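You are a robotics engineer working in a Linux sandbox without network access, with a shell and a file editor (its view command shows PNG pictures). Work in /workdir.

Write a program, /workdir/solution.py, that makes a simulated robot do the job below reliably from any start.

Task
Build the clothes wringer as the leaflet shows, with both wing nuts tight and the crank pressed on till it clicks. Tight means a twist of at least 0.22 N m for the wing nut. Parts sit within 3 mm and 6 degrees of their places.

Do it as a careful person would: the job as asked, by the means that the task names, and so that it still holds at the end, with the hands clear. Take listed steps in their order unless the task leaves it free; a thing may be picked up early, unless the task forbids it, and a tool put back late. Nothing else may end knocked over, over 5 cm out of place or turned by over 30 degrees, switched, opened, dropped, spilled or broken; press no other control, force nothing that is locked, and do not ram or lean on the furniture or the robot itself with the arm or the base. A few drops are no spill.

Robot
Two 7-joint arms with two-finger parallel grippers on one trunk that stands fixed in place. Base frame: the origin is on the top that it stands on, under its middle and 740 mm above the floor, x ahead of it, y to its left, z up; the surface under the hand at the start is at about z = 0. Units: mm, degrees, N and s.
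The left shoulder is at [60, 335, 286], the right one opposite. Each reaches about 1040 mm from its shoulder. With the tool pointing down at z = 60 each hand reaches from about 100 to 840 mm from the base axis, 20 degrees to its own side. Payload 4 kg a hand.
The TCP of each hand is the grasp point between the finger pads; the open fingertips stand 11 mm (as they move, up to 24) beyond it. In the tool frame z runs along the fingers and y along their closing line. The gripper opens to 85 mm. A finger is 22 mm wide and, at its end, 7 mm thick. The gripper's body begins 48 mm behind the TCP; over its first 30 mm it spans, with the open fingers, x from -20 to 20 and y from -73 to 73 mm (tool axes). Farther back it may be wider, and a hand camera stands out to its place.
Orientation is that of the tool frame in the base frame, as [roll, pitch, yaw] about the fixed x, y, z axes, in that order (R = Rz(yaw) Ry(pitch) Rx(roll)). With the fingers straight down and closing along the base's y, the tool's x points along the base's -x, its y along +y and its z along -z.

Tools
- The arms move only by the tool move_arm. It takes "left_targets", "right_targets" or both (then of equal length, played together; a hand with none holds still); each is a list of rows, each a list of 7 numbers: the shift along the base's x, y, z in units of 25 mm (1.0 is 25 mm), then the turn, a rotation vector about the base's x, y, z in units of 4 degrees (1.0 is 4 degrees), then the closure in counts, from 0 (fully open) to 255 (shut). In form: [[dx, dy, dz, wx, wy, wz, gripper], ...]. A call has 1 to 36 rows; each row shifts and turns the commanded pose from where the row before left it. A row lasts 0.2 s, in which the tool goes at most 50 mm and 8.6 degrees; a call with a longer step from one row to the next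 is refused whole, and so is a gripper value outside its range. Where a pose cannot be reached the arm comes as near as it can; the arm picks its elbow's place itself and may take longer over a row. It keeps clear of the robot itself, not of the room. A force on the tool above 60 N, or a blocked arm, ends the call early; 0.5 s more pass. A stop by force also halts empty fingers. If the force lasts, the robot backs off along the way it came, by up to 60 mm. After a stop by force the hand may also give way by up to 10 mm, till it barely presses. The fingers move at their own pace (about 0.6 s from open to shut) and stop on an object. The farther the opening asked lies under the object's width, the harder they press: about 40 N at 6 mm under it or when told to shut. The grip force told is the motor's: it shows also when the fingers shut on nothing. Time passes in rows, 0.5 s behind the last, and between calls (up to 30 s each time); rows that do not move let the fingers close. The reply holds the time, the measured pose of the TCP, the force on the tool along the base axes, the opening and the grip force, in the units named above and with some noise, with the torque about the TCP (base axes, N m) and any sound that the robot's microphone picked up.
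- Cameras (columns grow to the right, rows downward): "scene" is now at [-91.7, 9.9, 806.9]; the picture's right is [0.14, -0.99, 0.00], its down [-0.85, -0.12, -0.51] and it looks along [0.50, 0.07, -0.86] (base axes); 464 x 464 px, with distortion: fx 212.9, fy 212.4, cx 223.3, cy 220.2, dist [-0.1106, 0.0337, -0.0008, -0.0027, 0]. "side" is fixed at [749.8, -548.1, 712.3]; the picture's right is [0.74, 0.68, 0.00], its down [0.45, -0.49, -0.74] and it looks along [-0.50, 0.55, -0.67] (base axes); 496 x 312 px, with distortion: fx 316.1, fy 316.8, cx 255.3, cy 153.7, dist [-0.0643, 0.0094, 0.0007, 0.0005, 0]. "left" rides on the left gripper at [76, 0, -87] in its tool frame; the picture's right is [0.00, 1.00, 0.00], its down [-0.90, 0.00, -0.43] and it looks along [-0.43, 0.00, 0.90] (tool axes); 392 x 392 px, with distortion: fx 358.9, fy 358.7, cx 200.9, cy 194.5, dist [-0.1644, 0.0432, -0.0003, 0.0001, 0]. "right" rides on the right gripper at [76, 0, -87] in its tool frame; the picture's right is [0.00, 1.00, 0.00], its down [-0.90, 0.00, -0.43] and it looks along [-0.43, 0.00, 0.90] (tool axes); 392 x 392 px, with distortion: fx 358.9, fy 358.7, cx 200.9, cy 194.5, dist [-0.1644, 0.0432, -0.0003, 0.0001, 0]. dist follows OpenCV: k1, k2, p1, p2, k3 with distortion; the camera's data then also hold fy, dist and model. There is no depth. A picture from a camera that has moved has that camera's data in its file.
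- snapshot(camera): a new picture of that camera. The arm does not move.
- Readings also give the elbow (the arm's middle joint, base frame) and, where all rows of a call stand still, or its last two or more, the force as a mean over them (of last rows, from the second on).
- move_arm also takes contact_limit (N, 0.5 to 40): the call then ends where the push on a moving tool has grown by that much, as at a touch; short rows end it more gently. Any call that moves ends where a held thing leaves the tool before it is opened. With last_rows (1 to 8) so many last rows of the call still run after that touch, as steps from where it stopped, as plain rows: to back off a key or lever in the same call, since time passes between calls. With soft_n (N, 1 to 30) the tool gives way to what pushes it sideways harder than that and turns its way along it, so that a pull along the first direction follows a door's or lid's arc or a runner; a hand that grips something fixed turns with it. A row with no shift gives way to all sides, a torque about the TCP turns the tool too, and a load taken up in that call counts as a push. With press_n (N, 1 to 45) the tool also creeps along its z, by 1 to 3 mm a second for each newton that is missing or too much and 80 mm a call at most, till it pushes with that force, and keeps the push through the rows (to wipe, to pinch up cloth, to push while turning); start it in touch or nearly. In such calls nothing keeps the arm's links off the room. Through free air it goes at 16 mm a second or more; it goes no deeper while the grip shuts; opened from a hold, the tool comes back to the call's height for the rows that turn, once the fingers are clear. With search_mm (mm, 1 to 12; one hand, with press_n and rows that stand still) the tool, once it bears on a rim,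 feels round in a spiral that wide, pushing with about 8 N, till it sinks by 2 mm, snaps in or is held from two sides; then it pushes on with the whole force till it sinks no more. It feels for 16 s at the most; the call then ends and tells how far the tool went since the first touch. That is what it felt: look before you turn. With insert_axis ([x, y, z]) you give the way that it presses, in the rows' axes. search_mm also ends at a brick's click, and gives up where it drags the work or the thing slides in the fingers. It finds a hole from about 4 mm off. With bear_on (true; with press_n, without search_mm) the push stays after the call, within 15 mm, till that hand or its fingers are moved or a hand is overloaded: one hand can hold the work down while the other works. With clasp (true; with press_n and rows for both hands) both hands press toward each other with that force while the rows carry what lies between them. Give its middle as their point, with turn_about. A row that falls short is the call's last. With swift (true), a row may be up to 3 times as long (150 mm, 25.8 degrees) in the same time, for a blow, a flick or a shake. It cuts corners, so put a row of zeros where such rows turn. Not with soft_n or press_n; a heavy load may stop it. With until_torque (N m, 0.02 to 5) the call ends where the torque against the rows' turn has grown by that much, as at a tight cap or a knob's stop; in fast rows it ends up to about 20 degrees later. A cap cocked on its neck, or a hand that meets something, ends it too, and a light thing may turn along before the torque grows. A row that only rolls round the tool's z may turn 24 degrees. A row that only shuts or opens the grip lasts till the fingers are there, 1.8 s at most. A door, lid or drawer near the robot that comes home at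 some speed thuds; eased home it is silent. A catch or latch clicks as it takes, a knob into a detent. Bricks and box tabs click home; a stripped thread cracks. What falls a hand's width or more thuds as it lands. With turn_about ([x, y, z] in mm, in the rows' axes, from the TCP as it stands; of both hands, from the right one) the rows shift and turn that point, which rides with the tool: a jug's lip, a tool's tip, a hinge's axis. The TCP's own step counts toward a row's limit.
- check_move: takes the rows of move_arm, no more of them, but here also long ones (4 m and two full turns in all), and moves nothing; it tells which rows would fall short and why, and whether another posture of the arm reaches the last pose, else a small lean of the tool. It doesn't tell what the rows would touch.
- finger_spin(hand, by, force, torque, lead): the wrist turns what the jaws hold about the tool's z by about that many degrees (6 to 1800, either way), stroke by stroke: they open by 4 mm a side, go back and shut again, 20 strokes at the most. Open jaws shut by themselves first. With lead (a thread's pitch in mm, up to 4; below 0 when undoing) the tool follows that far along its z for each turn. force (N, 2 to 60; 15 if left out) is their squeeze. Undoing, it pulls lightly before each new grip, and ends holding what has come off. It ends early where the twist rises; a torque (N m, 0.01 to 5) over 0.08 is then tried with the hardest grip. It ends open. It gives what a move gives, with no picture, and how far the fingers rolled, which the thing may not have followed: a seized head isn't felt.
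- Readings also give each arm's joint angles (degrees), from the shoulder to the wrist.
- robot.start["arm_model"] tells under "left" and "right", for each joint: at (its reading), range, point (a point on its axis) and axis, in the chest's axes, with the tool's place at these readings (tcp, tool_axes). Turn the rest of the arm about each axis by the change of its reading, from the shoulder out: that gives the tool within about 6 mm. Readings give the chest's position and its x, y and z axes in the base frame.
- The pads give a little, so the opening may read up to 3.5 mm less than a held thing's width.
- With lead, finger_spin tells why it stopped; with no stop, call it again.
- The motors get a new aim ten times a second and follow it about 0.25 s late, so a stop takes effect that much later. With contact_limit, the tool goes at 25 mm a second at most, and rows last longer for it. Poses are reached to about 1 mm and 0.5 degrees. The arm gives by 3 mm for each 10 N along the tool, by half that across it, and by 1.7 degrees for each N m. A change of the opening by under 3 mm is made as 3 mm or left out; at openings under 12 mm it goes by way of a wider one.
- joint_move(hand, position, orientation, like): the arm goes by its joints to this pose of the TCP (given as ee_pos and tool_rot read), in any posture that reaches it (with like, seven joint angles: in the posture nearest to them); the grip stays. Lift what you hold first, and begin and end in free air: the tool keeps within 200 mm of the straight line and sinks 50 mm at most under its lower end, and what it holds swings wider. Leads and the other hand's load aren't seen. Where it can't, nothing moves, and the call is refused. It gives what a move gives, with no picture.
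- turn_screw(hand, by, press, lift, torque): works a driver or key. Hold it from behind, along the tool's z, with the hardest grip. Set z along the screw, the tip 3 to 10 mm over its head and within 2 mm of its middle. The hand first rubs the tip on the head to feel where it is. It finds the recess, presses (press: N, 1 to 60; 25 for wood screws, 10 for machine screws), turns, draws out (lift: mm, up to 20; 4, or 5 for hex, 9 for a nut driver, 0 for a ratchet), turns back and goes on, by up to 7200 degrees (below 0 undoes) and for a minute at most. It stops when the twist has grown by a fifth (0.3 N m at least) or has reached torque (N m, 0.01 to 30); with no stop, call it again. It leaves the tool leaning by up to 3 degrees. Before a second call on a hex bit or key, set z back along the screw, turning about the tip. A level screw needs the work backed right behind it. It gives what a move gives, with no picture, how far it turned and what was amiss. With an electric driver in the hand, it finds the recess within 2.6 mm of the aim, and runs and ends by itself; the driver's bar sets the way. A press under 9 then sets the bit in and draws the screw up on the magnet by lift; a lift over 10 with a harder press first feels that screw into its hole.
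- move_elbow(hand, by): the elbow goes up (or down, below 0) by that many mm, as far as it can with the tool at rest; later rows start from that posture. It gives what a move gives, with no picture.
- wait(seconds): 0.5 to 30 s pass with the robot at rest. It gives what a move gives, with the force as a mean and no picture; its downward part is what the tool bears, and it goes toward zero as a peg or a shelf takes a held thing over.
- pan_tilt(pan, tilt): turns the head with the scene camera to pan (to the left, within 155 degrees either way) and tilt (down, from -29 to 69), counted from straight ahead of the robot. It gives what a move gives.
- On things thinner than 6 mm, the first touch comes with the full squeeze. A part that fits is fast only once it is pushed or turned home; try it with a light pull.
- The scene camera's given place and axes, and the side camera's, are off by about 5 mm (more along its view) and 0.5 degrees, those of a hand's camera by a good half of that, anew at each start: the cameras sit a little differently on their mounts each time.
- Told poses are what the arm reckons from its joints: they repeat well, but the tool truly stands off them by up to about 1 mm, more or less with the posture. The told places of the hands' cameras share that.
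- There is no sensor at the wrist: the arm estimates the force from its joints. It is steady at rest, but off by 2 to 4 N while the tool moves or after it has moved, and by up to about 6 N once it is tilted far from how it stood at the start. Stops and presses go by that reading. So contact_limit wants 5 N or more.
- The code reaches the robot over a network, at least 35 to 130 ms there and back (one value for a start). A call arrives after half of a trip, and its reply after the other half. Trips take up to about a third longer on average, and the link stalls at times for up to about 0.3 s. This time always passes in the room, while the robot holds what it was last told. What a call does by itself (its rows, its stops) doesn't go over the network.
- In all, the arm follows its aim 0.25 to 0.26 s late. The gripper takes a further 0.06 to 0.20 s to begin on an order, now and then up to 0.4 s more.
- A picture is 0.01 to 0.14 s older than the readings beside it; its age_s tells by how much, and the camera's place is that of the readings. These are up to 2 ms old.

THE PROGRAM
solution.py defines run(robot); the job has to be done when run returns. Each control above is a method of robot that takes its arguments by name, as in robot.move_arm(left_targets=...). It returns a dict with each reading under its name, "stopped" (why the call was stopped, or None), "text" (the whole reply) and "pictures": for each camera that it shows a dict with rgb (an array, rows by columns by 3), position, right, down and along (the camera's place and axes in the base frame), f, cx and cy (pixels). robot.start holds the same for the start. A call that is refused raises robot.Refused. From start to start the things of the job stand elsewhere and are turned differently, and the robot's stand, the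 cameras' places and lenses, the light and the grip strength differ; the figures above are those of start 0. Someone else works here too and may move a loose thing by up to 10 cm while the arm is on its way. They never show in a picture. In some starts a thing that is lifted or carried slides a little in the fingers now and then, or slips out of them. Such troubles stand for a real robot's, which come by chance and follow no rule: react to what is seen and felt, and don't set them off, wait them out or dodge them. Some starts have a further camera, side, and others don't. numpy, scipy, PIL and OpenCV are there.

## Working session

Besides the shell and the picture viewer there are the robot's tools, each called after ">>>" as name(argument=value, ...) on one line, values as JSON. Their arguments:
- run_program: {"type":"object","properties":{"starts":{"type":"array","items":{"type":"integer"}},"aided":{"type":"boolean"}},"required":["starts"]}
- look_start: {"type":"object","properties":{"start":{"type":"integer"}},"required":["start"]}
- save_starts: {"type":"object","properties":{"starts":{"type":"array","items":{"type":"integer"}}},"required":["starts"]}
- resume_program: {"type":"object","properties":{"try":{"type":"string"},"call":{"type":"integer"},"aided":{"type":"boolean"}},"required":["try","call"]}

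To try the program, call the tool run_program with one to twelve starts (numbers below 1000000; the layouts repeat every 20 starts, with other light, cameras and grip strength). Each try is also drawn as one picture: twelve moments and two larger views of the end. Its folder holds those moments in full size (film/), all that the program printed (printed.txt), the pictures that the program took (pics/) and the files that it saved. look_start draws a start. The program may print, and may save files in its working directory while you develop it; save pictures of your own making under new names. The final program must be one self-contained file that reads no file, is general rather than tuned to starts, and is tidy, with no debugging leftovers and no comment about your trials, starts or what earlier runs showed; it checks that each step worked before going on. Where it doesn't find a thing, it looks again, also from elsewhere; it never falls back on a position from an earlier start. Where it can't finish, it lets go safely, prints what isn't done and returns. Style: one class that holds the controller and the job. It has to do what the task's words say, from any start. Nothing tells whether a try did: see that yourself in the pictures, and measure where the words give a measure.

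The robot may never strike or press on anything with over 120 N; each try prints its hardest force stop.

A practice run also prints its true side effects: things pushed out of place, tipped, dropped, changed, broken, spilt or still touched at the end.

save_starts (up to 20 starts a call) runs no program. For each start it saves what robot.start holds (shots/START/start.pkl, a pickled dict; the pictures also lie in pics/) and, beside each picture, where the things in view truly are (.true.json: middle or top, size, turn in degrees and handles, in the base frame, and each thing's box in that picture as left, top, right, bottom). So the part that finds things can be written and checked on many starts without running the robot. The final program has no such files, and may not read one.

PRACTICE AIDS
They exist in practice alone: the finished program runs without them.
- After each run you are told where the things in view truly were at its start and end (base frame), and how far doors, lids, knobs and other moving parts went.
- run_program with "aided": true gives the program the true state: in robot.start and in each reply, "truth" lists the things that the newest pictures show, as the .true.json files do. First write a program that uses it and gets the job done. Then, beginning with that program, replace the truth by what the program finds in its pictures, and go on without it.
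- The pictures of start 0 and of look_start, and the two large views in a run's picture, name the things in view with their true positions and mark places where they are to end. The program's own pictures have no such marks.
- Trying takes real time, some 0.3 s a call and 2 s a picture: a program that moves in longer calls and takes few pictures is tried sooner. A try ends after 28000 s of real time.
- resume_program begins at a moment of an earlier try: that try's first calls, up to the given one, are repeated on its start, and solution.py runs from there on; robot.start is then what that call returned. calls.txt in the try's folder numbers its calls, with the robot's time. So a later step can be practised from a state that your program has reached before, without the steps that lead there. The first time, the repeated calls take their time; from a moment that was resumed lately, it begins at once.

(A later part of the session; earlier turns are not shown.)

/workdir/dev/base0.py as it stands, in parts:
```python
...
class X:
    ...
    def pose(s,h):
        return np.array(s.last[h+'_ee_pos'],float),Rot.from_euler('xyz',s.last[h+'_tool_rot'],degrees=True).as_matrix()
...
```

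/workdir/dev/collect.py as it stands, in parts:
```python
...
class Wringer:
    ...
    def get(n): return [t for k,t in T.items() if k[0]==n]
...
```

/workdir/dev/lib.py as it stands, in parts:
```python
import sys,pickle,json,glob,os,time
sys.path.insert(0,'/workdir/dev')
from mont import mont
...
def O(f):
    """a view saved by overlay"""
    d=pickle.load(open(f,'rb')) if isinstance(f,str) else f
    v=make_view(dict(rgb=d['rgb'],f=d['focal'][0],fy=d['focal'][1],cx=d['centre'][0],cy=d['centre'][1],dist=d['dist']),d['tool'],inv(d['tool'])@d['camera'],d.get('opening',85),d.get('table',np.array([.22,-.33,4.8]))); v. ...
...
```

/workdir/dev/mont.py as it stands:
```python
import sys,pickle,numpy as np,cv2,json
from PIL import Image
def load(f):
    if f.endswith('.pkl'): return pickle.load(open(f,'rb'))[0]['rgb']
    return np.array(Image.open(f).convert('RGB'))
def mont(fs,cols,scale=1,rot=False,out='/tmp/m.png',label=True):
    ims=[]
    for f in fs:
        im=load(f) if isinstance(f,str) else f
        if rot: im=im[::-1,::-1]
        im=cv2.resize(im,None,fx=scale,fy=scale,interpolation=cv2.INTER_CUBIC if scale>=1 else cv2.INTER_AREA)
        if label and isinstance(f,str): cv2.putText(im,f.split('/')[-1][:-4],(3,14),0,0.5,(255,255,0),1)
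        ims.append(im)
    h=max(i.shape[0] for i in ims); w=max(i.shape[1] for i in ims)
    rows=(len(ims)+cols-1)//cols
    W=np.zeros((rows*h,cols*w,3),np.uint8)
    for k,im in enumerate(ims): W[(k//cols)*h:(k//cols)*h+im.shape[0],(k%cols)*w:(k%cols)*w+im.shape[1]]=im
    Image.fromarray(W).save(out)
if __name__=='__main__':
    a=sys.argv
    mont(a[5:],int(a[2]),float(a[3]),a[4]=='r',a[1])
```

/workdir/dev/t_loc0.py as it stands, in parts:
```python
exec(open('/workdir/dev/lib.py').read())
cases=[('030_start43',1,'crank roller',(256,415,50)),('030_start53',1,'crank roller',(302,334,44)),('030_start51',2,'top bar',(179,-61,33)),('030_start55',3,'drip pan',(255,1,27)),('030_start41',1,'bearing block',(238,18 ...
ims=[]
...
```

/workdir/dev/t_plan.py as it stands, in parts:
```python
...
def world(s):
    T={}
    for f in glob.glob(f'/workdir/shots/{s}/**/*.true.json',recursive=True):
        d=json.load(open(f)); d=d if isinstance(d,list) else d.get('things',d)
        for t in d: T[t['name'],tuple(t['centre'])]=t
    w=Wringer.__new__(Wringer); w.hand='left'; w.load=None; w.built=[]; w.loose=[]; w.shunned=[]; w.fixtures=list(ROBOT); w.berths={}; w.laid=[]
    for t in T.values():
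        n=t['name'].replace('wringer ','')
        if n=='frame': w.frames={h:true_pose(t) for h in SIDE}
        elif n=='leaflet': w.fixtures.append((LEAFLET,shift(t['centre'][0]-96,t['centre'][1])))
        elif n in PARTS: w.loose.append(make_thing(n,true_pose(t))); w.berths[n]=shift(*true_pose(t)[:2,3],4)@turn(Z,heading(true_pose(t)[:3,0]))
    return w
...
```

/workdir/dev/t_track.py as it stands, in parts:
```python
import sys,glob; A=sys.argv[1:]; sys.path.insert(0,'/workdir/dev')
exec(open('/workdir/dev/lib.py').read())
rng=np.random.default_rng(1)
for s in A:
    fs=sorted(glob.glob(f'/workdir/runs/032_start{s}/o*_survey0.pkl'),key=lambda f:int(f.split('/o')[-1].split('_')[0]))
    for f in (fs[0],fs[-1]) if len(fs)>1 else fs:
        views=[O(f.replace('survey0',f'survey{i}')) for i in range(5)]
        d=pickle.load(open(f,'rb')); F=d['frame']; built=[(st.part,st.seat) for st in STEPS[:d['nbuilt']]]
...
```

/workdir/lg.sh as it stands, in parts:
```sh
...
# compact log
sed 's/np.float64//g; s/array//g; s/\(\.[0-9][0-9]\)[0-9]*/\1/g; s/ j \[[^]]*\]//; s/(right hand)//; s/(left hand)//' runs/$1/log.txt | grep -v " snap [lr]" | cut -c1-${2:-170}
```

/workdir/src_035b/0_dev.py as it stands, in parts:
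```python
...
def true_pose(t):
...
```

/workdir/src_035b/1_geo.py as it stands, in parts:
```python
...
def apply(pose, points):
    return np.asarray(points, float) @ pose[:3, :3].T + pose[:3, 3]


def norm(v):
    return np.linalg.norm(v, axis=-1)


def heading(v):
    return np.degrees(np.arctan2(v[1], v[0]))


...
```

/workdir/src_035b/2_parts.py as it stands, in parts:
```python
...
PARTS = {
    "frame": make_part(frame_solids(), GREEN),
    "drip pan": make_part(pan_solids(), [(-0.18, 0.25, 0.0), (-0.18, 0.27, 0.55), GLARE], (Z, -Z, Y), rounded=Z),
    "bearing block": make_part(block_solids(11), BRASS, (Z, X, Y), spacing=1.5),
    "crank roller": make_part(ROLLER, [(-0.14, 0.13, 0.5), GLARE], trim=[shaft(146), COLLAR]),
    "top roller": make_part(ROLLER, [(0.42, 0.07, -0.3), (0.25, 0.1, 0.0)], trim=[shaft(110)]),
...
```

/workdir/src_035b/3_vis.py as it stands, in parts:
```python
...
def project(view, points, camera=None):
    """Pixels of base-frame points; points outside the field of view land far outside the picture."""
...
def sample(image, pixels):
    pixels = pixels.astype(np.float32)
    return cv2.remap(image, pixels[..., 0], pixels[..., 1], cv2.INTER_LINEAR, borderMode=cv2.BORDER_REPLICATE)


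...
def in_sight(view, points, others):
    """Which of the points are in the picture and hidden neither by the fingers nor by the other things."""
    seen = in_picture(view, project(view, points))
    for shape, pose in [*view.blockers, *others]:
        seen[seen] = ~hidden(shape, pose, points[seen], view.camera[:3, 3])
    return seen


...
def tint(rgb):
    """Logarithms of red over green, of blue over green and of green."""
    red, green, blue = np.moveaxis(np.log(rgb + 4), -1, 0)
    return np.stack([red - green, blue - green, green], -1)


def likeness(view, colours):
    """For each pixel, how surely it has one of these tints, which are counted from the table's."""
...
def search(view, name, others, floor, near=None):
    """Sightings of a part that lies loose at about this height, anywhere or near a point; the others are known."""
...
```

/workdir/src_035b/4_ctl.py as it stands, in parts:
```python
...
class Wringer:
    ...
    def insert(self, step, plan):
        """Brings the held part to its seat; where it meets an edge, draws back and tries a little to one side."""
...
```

View /tmp/m.png

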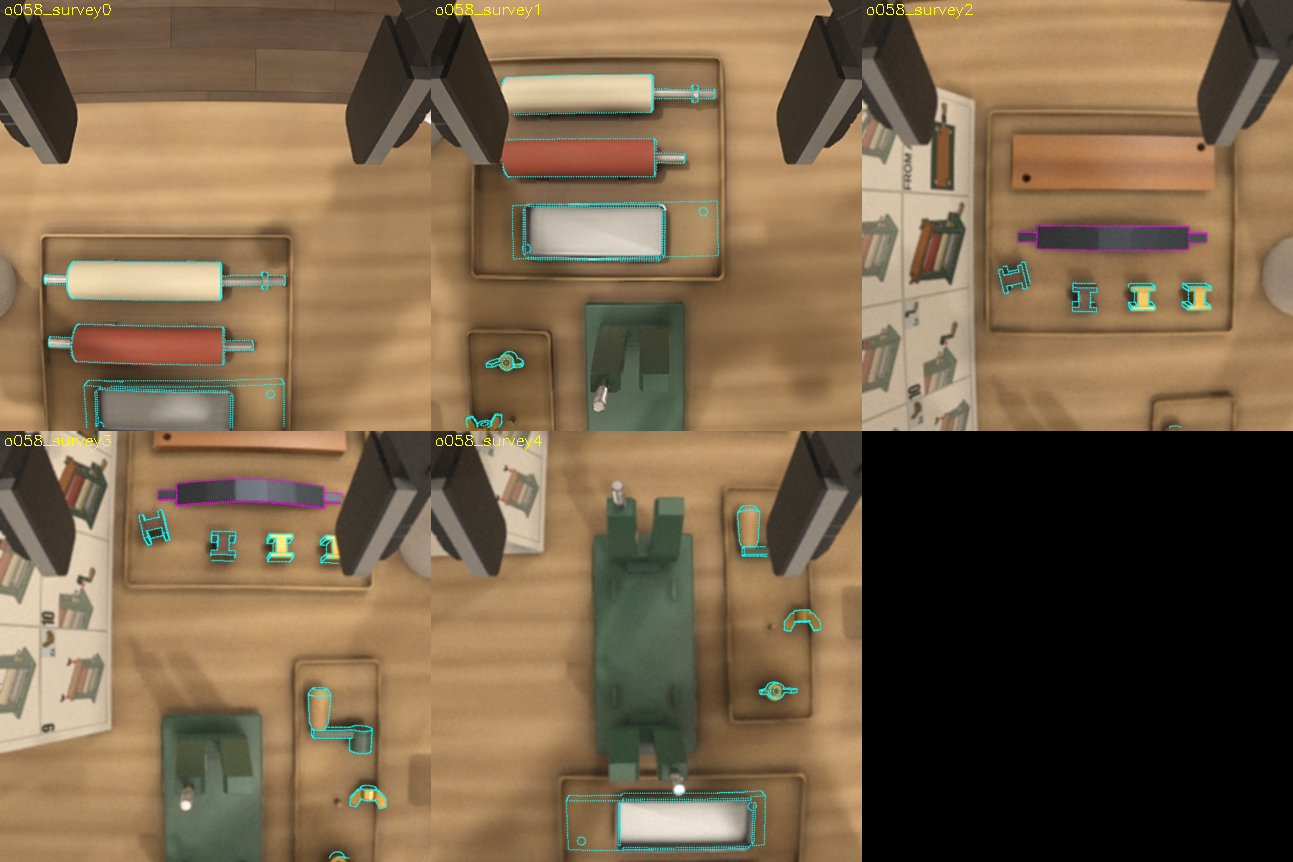

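```bash
cd /workdir; cat > dev/t_bar.py <<'E'
import sys; A=sys.argv[1:]; sys.path.insert(0,'/workdir/dev')
exec(open('/workdir/dev/lib.py').read())
name=A[0]
for D in sorted(glob.glob('/workdir/runs/03[0125]_start*')):
    fs=sorted(glob.glob(D+'/o*_survey0.pkl'),key=lambda f:int(f.split('/o')[-1].split('_')[0]))
    if not fs: continue
    best=None
    for i in range(5):
        f=fs[0].replace('survey0',f'survey{i}'); d=pickle.load(open(f,'rb'))
        T=[t for t in d['truth'] or [] if t['name']==name]
        if T: break
    import json
    s=int(D.split('start')[1])%20
    for g in glob.glob(f'/workdir/shots/{s}/**/*.true.json',recursive=True):
        e=json.load(open(g)); e=e if isinstance(e,list) else e.get('things',e); T+= [t for t in e if t['name']==name]
    P=true_pose(T[-1]); part=PARTS[name]; out=[]
    for i in range(5):
        v=O(fs[0].replace('survey0',f'survey{i}')); pts=apply(P,part.core); ok=in_sight(v,pts,[])
        if ok.mean()>0.7:
            px=project(v,pts[None,ok]); t=np.median(sample(v.tint.astype(np.float32),px)[0],0); l=sample(likeness(v,part.colours),px).mean()
            sc=search(v,name,[],3.0); sc=[x.score for x in sc if norm(x.middle-apply(P,part.core.mean(0)))<10]
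            out.append(f'{i} {t} l{l:.2f} s{max(sc+[0]):.2f}')
    print(D[-8:],' | '.join(out),flush=True)
E
OMP_NUM_THREADS=1 python3 dev/t_bar.py "top bar"; python3 dev/mont.py /tmp/m.png 2 0.9 n runs/035_start205/o{989,993,1151,1155}_aim.jpg
```

```text
_start40 2 [ 0.2  -0.15 -0.01] l0.93 s1.48 | 3 [0.04 0.11 0.48] l0.88 s1.40
_start41 2 [ 0.15 -0.1  -0.29] l0.68 s0.00 | 3 [ 0.08  0.01 -0.02] l0.61 s0.00
_start43 2 [ 0.14 -0.12 -0.19] l0.75 s1.48 | 3 [0.04 0.04 0.04] l0.69 s1.41
_start44 2 [0.02 0.   0.22] l0.42 s0.00
_start47 2 [ 0.11 -0.14  0.11] l0.73 s1.45 | 3 [ 0.09 -0.09  0.05] l0.69 s0.00
_start51 2 [ 0.14 -0.11 -0.03] l0.82 s0.00
_start52 2 [ 0.13 -0.14  0.03] l0.78 s1.49 | 3 [ 0.07 -0.02  0.17] l0.73 s1.40
_start53 2 [ 0.13 -0.1  -0.08] l0.73 s0.00 | 3 [ 0.09 -0.03  0.07] l0.68 s1.42
_start55 2 [ 0.14 -0.13 -0.08] l0.81 s1.49 | 3 [ 0.1  -0.02  0.05] l0.77 s0.00
_start57 2 [ 0.16 -0.12 -0.11] l0.81 s1.47
_start59 2 [ 0.18 -0.13  0.01] l0.91 s1.50 | 3 [ 0.14 -0.05  0.06] l0.85 s0.00
_start62 2 [ 0.16 -0.16 -0.22] l0.86 s1.52 | 3 [ 0.11 -0.04 -0.01] l0.77 s1.46
_start60 2 [ 0.16 -0.13  0.04] l0.90 s1.51 | 3 [0.03 0.09 0.44] l0.81 s1.46
_start61 2 [ 0.18 -0.12 -0.09] l0.89 s1.24 | 3 [ 0.13 -0.04 -0.02] l0.78 s0.00
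_start63 2 [ 0.16 -0.11  0.02] l0.88 s1.49 | 3 [0.04 0.1  0.23] l0.80 s1.45
_start64 2 [ 0.15 -0.11 -0.03] l0.83 s1.09
_start65 2 [ 0.17 -0.08  0.  ] l0.87 s1.25 | 3 [ 0.12 -0.    0.09] l0.80 s0.00
_start67 2 [ 0.09 -0.12 -0.19] l0.44 s0.00 | 3 [ 0.04  0.01 -0.06] l0.52 s0.00
_start68 2 [ 0.16 -0.13 -0.01] l0.88 s1.52 | 3 [0.07 0.04 0.2 ] l0.75 s0.00
_start69 2 [ 0.1  -0.1   0.03] l0.70 s0.00
_start70 2 [ 0.1  -0.04 -0.04] l0.67 s0.00
_start71 2 [ 0.05 -0.04  0.02] l0.43 s0.00
_start72 2 [ 0.17 -0.13 -0.03] l0.87 s1.51 | 3 [ 0.14 -0.08 -0.08] l0.80 s1.45
_start73 2 [ 0.11 -0.11 -0.1 ] l0.63 s0.00 | 3 [ 0.09 -0.07  0.12] l0.66 s1.28
_start80 2 [ 0.13 -0.12  0.07] l0.81 s1.50 | 3 [0.01 0.08 0.29] l0.75 s1.46
_start81 2 [ 0.14 -0.11 -0.02] l0.78 s1.26 | 3 [ 0.09 -0.03  0.1 ] l0.67 s0.00
_start83 2 [ 0.16 -0.18  0.04] l0.90 s1.53 | 3 [0.05 0.02 0.18] l0.73 s0.00
_start84 2 [ 0.11 -0.02  0.09] l0.78 s1.30
_start86 2 [ 0.22 -0.15 -0.04] l0.93 s1.46 | 3 [0.11 0.03 0.27] l0.85 s0.00
_start87 2 [ 0.13 -0.12 -0.02] l0.78 s1.49 | 3 [ 0.08 -0.01  0.13] l0.73 s0.00
_start89 2 [ 0.12 -0.06  0.07] l0.80 s0.00
_start90 2 [ 0.09 -0.05 -0.23] l0.49 s0.00
_start92 2 [ 0.06 -0.08  0.05] l0.40 s0.00 | 3 [0.01 0.03 0.17] l0.57 s0.00
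_start93 2 [ 0.18 -0.15 -0.17] l0.87 s1.28 | 3 [ 0.13 -0.07  0.05] l0.79 s1.27
_start96 2 [ 0.14 -0.22 -0.01] l0.78 s1.48
_start98 2 [ 0.17 -0.23  0.01] l0.88 s1.54 | 3 [ 0.12 -0.13  0.3 ] l0.78 s0.00
start200 2 [ 0.12 -0.09  0.07] l0.76 s1.45 | 3 [0.01 0.12 0.25] l0.75 s1.43
start201 2 [ 0.08 -0.06 -0.11] l0.41 s1.09 | 3 [ 0.03  0.02 -0.01] l0.45 s0.00
start202 2 [ 0.16 -0.15 -0.11] l0.86 s1.51 | 3 [ 0.11 -0.04  0.17] l0.82 s1.46
start203 2 [ 0.13 -0.1  -0.03] l0.73 s1.46 | 3 [-0.    0.11  0.26] l0.74 s1.46
start205 2 [ 0.13 -0.11 -0.22] l0.64 s1.17 | 3 [ 0.09 -0.03 -0.09] l0.56 s1.21
start206 2 [ 0.1  -0.09 -0.  ] l0.55 s1.36 | 3 [-0.01  0.08  0.32] l0.69 s0.00
start208 2 [ 0.09 -0.13 -0.23] l0.46 s0.00 | 3 [-0.01  0.05  0.04] l0.52 s0.00
start209 2 [ 0.08 -0.04 -0.07] l0.54 s0.00
start210 2 [ 0.1  -0.06  0.04] l0.69 s0.00
start212 2 [ 0.16 -0.12 -0.02] l0.87 s1.50 | 3 [0.09 0.03 0.19] l0.81 s1.39
start213 2 [ 0.14 -0.1   0.01] l0.80 s1.24 | 3 [ 0.1  -0.04  0.19] l0.74 s1.20
start217 2 [ 0.11 -0.12  0.14] l0.68 s1.44
```

View /tmp/m.png

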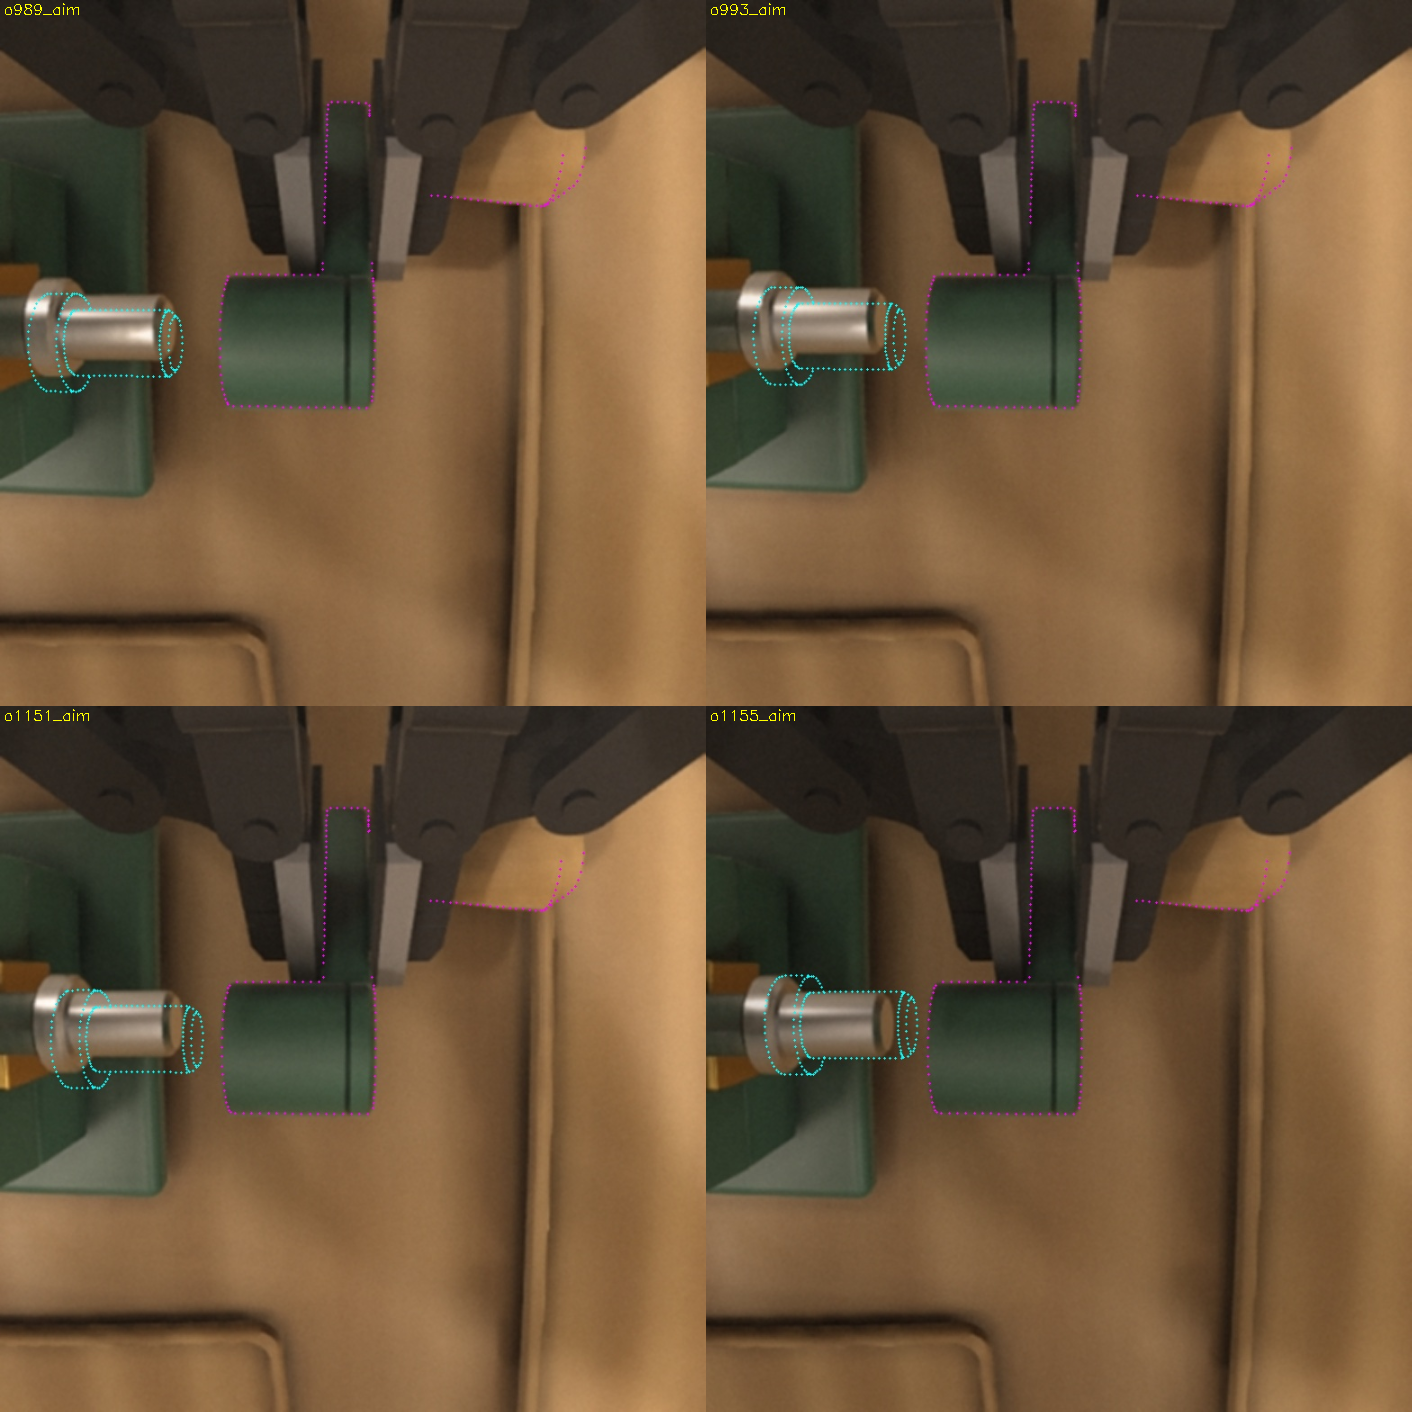

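```bash
cd /workdir; cat > /tmp/t.py <<'E'
import sys; sys.path.insert(0,'/workdir/dev')
exec(open('/workdir/dev/lib.py').read())
ims=[]
for D in ['035_start210','035_start209','030_start51','030_start44','031_start71','032_start92']:
    f=sorted(glob.glob(f'/workdir/runs/{D}/o*_survey2.pkl'),key=lambda f:int(f.split('/o')[-1].split('_')[0]))[0]
    v=O(f); like=likeness(v,PARTS['top bar'].colours)
    im=np.vstack([v.rgb.astype(np.uint8)[::-1,::-1][:280],np.repeat((like*255).astype(np.uint8)[::-1,::-1,None],3,2)[:280]]); ims.append(im)
    print(D,[(x.middle.round(),round(heading(x.pose[:3,0])),round(x.score,2)) for x in search(v,'top bar',[],3.0)[:4]])
cv2.imwrite('/tmp/m.png',np.vstack([np.hstack(ims[:3]),np.hstack(ims[3:])])[...,::-1])
E
python3 /tmp/t.py | sed 's/np.float64//g; s/array//g'
```

```text
035_start210 []
035_start209 []
030_start51 [(([ 305., -453.,   11.]), 180, (1.16)), (([ 314., -448.,   11.]), 0, (1.16)), (([ 314., -453.,   11.]), 0, (1.06)), (([ 305., -448.,   11.]), 180, (1.06))]
030_start44 []
031_start71 []
032_start92 [(([ 262., -545.,   34.]), 180, (0.51)), (([ 267., -544.,   35.]), 0, (0.5)), (([ 275., -544.,   35.]), 0, (0.49)), (([ 254., -544.,   34.]), 180, (0.49))]
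```

View /tmp/m.png

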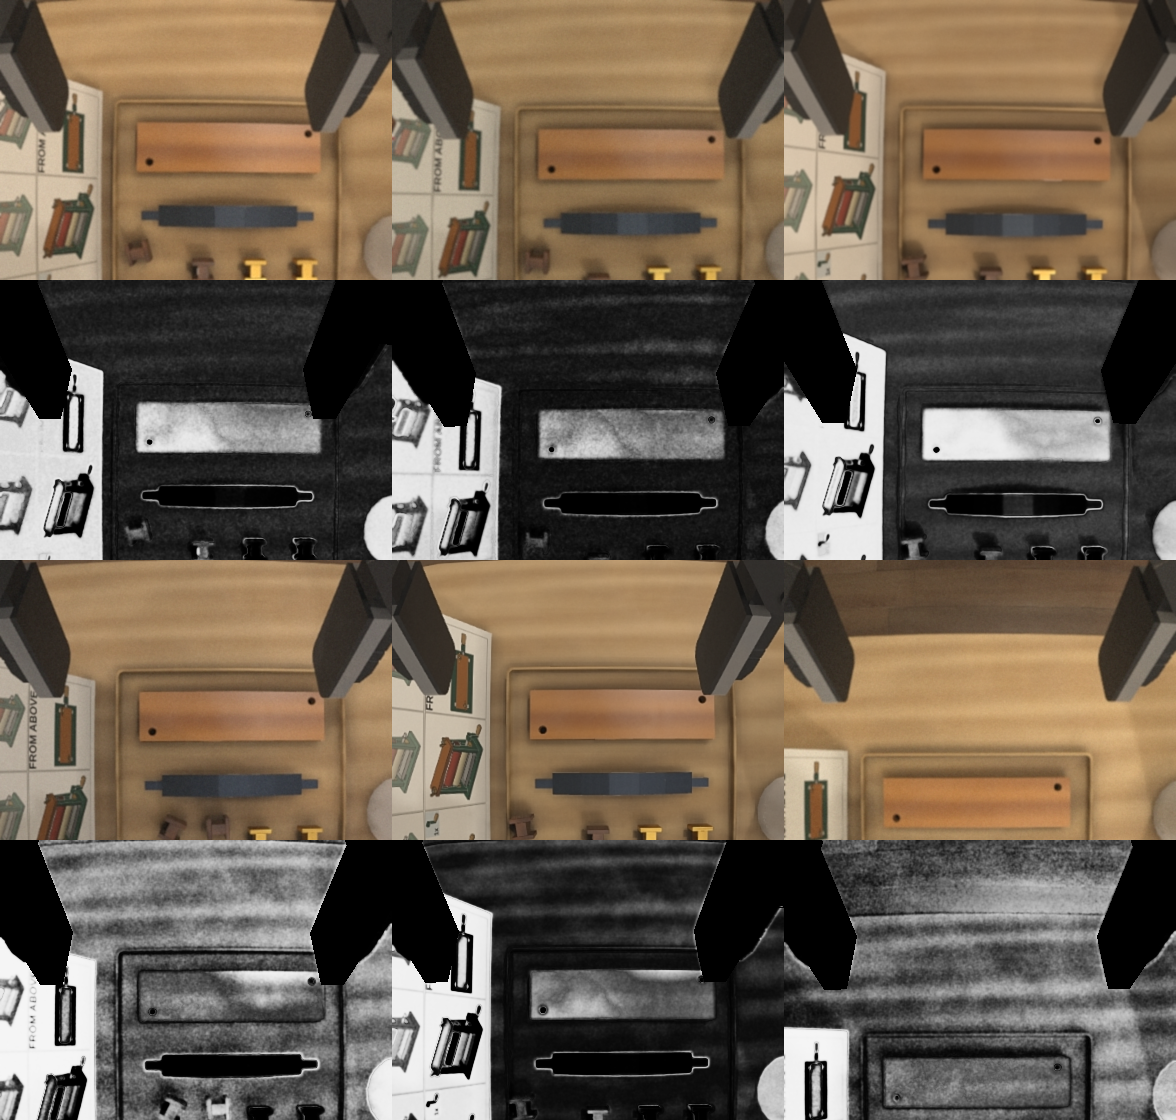

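```bash
cd /workdir; cat > /tmp/t.py <<'E'
import sys; sys.path.insert(0,'/workdir/dev')
exec(open('/workdir/dev/lib.py').read())
def mode(rgbs):
    t=np.vstack([tint(cv2.GaussianBlur(r.astype(np.float32),(0,0),1.5))[::3,::3].reshape(-1,3) for r in rgbs]); c=np.median(t,0)
    for _ in range(10):
        w=np.exp(-0.5*(((t-c)/(0.06,0.08,0.35))**2).sum(1)); c=w@t/w.sum()
    return c
for D in sorted(glob.glob('/workdir/runs/03[25]_start*'))+['/workdir/runs/030_start44']:
    f=sorted(glob.glob(D+'/o*_survey0.pkl'),key=lambda f:int(f.split('/o')[-1].split('_')[0]))[0]
    d=[pickle.load(open(f.replace('survey0',f'survey{i}'),'rb')) for i in range(5)]
    out=[]
    for idx in ((0,1),(2,3,4)):
        al=mode([d[i]['rgb'] for i in idx]); cur=tint(np.median(d[idx[0]]['rgb'],axis=(0,1)))
        out.append(f"{al} cur{cur-al} m1{mode([d[idx[0]]['rgb']])-al} saved{d[idx[0]]['table']-al}")
    print(D[-3:],' | '.join(out))
E
python3 /tmp/t.py | sed 's/  */ /g'; ls runs/035_start200/pics | head -3
```

```text
t80 [ 0.24 -0.33 4.71] cur[ 0.01 0.01 -0.08] m1[-0. 0. -0.03] saved[ 0.01 0.01 -0.08] | [ 0.24 -0.35 4.7 ] cur[0.01 0.02 0.03] m1[-0. 0.01 0.07] saved[ 0.01 0.03 -0.07]
t81 [ 0.24 -0.36 4.82] cur[ 0.01 0.02 -0.11] m1[-0. 0. -0.04] saved[ 0.01 0.02 -0.11] | [ 0.27 -0.39 4.7 ] cur[-0.01 0.01 -0.04] m1[-0. 0.01 0.02] saved[-0.01 0.05 0.01]
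t83 [ 0.2 -0.3 4.93] cur[ 0.01 0.01 -0.07] m1[-0. 0. -0.02] saved[ 0.01 0.01 -0.07] | [ 0.24 -0.38 4.85] cur[-0. 0.01 0.06] m1[-0. 0.01 0.1 ] saved[-0.02 0.09 0.01]
t84 [ 0.22 -0.29 4.86] cur[-0.01 0. -0. ] m1[-0.01 0.01 0.04] saved[-0.01 0. -0. ] | [ 0.23 -0.29 4.85] cur[-0.01 0.02 0.03] m1[-0. -0. 0.06] saved[-0.02 -0. -0. ]
t86 [ 0.18 -0.31 4.9 ] cur[ 0.01 0.01 -0.1 ] m1[-0. 0. -0.04] saved[ 0.01 0.01 -0.1 ] | [ 0.27 -0.36 4.84] cur[ 0.02 0.02 -0.06] m1[-0. 0.01 -0.02] saved[-0.08 0.06 -0.04]
t87 [ 0.23 -0.36 4.78] cur[ 0.02 0.01 -0.05] m1[-0. 0.01 0.04] saved[ 0.02 0.01 -0.05] | [ 0.24 -0.37 4.78] cur[0.02 0.01 0.01] m1[-0. 0.01 0.05] saved[ 0.02 0.01 -0.05]
t89 [ 0.22 -0.32 4.91] cur[-0. 0. -0.07] m1[-0. 0.01 -0.02] saved[-0. 0. -0.07] | [ 0.23 -0.35 4.91] cur[-0.01 0.02 -0.05] m1[ 0. 0. -0.02] saved[-0.02 0.03 -0.06]
t90 [ 0.21 -0.36 5.16] cur[ 0.01 0.01 -0.02] m1[-0. 0.01 0.02] saved[ 0.01 0.01 -0.02] | [ 0.2 -0.36 4.95] cur[ 0. 0.02 -0.05] m1[ 0. -0. -0.04] saved[0.02 0.01 0.19]
t92 [ 0.29 -0.41 4.8 ] cur[0.01 0.01 0. ] m1[-0. 0.01 0.06] saved[0.01 0.01 0. ] | [ 0.22 -0.37 4.95] cur[ 0.03 0.02 -0.08] m1[-0. 0.01 -0.02] saved[ 0.08 -0.03 -0.16]
t93 [ 0.24 -0.34 4.81] cur[0.01 0.01 0.02] m1[-0. 0.01 0.05] saved[0.01 0.01 0.02] | [ 0.27 -0.37 4.74] cur[ 0.01 0.02 -0.07] m1[-0. 0.01 0.05] saved[-0.03 0.03 0.09]
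t96 [ 0.23 -0.31 4.89] cur[ 0. 0.08 -0.1 ] m1[-0. 0.01 0.04] saved[ 0. 0.08 -0.1 ] | [ 0.22 -0.32 4.88] cur[-0. -0.01 0.03] m1[ 0. -0. 0.03] saved[ 0.02 0.09 -0.09]
t98 [ 0.23 -0.32 4.73] cur[ 0.02 0.05 -0.1 ] m1[-0. 0.01 0. ] saved[ 0.02 0.05 -0.1 ] | [ 0.26 -0.37 4.81] cur[ 0.02 0. -0.1 ] m1[ 0. 0. -0.07] saved[-0.01 0.1 -0.18]
200 [ 0.23 -0.34 4.87] cur[ 0.02 0.01 -0.06] m1[-0. 0. -0.01] saved[ 0.02 0.01 -0.06] | [ 0.24 -0.34 4.82] cur[0.01 0.01 0.06] m1[-0. 0.01 0.09] saved[ 0.01 0. -0.02]
201 [ 0.26 -0.35 4.87] cur[0.01 0.01 0.01] m1[-0. 0. 0.06] saved[0.01 0.01 0.01] | [ 0.22 -0.35 4.76] cur[-0.01 0.01 -0.01] m1[-0. 0.01 0.05] saved[0.04 0.01 0.12]
202 [ 0.27 -0.36 4.88] cur[0.01 0.01 0.01] m1[-0. 0.01 0.06] saved[0.01 0.01 0.01] | [ 0.29 -0.38 4.88] cur[ 0.02 0. -0.07] m1[-0. 0.01 -0.01] saved[-0.01 0.03 0. ]
203 [ 0.21 -0.35 4.95] cur[ 0.02 0.01 -0.03] m1[-0. 0. -0.] saved[ 0.02 0.01 -0.03] | [ 0.22 -0.35 4.93] cur[ 0.01 0. -0.05] m1[ 0. 0.01 -0. ] saved[ 0.01 0. -0.01]
205 [ 0.26 -0.35 5. ] cur[ 0.01 0.01 -0. ] m1[-0. 0. 0.04] saved[ 0.01 0.01 -0. ] | [ 0.27 -0.38 4.77] cur[-0.01 -0. -0.01] m1[-0. 0.02 0.05] saved[-0. 0.03 0.22]
206 [ 0.22 -0.34 4.64] cur[ 0.01 0.01 -0.01] m1[-0. 0.01 0.05] saved[ 0.01 0.01 -0.01] | [ 0.18 -0.32 4.7 ] cur[ 0.01 0.01 -0.06] m1[-0. 0.01 -0.01] saved[ 0.05 -0.01 -0.07]
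208 [ 0.25 -0.34 4.93] cur[ 0.01 0.02 -0.02] m1[-0. 0.01 0.04] saved[ 0.01 0.02 -0.02] | [ 0.22 -0.36 4.75] cur[-0. 0.01 -0. ] m1[-0. 0.01 0.02] saved[0.05 0.04 0.16]
209 [ 0.24 -0.36 4.83] cur[ 0. 0. -0.01] m1[-0. 0.01 0.06] saved[ 0. 0. -0.01] | [ 0.21 -0.35 4.77] cur[ 0. 0.03 -0.01] m1[ 0. 0. -0.] saved[ 0.03 -0. 0.05]
210 [ 0.23 -0.35 4.86] cur[ 0.01 0.01 -0.05] m1[-0. 0.01 0.03] saved[ 0.01 0.01 -0.05] | [ 0.24 -0.36 4.86] cur[ 0. 0.02 -0. ] m1[0. 0. 0.] saved[ 0.01 0.03 -0.05]
212 [ 0.24 -0.39 4.72] cur[ 0. -0. -0.02] m1[-0. 0.01 0.02] saved[ 0. -0. -0.02] | [ 0.26 -0.38 4.75] cur[ 0.02 0. -0.07] m1[-0. 0. 0.03] saved[-0.01 -0.01 -0.05]
213 [ 0.24 -0.35 4.6 ] cur[0.01 0.01 0.02] m1[-0. 0.01 0.05] saved[0.01 0.01 0.02] | [ 0.23 -0.33 4.73] cur[ 0.02 0.02 -0.08] m1[-0. 0.01 0.03] saved[ 0.01 -0. -0.1 ]
217 [ 0.24 -0.37 4.82] cur[ 0.02 -0. -0.07] m1[-0. 0.01 0.01] saved[ 0.02 -0. -0.07] | [ 0.22 -0.38 4.91] cur[0.02 0.02 0.05] m1[0. 0. 0.07] saved[ 0.04 0.01 -0.15]
t44 [ 0.3 -0.37 4.66] cur[ 0.01 0.01 -0.09] m1[-0. 0.01 -0.01] saved[ 0.01 0.01 -0.09] | [ 0.23 -0.31 4.66] cur[-0. 0.02 0.06] m1[-0. 0. 0.08] saved[ 0.08 -0.04 -0.09]
000_left.json
000_left.png
000_right.json
```

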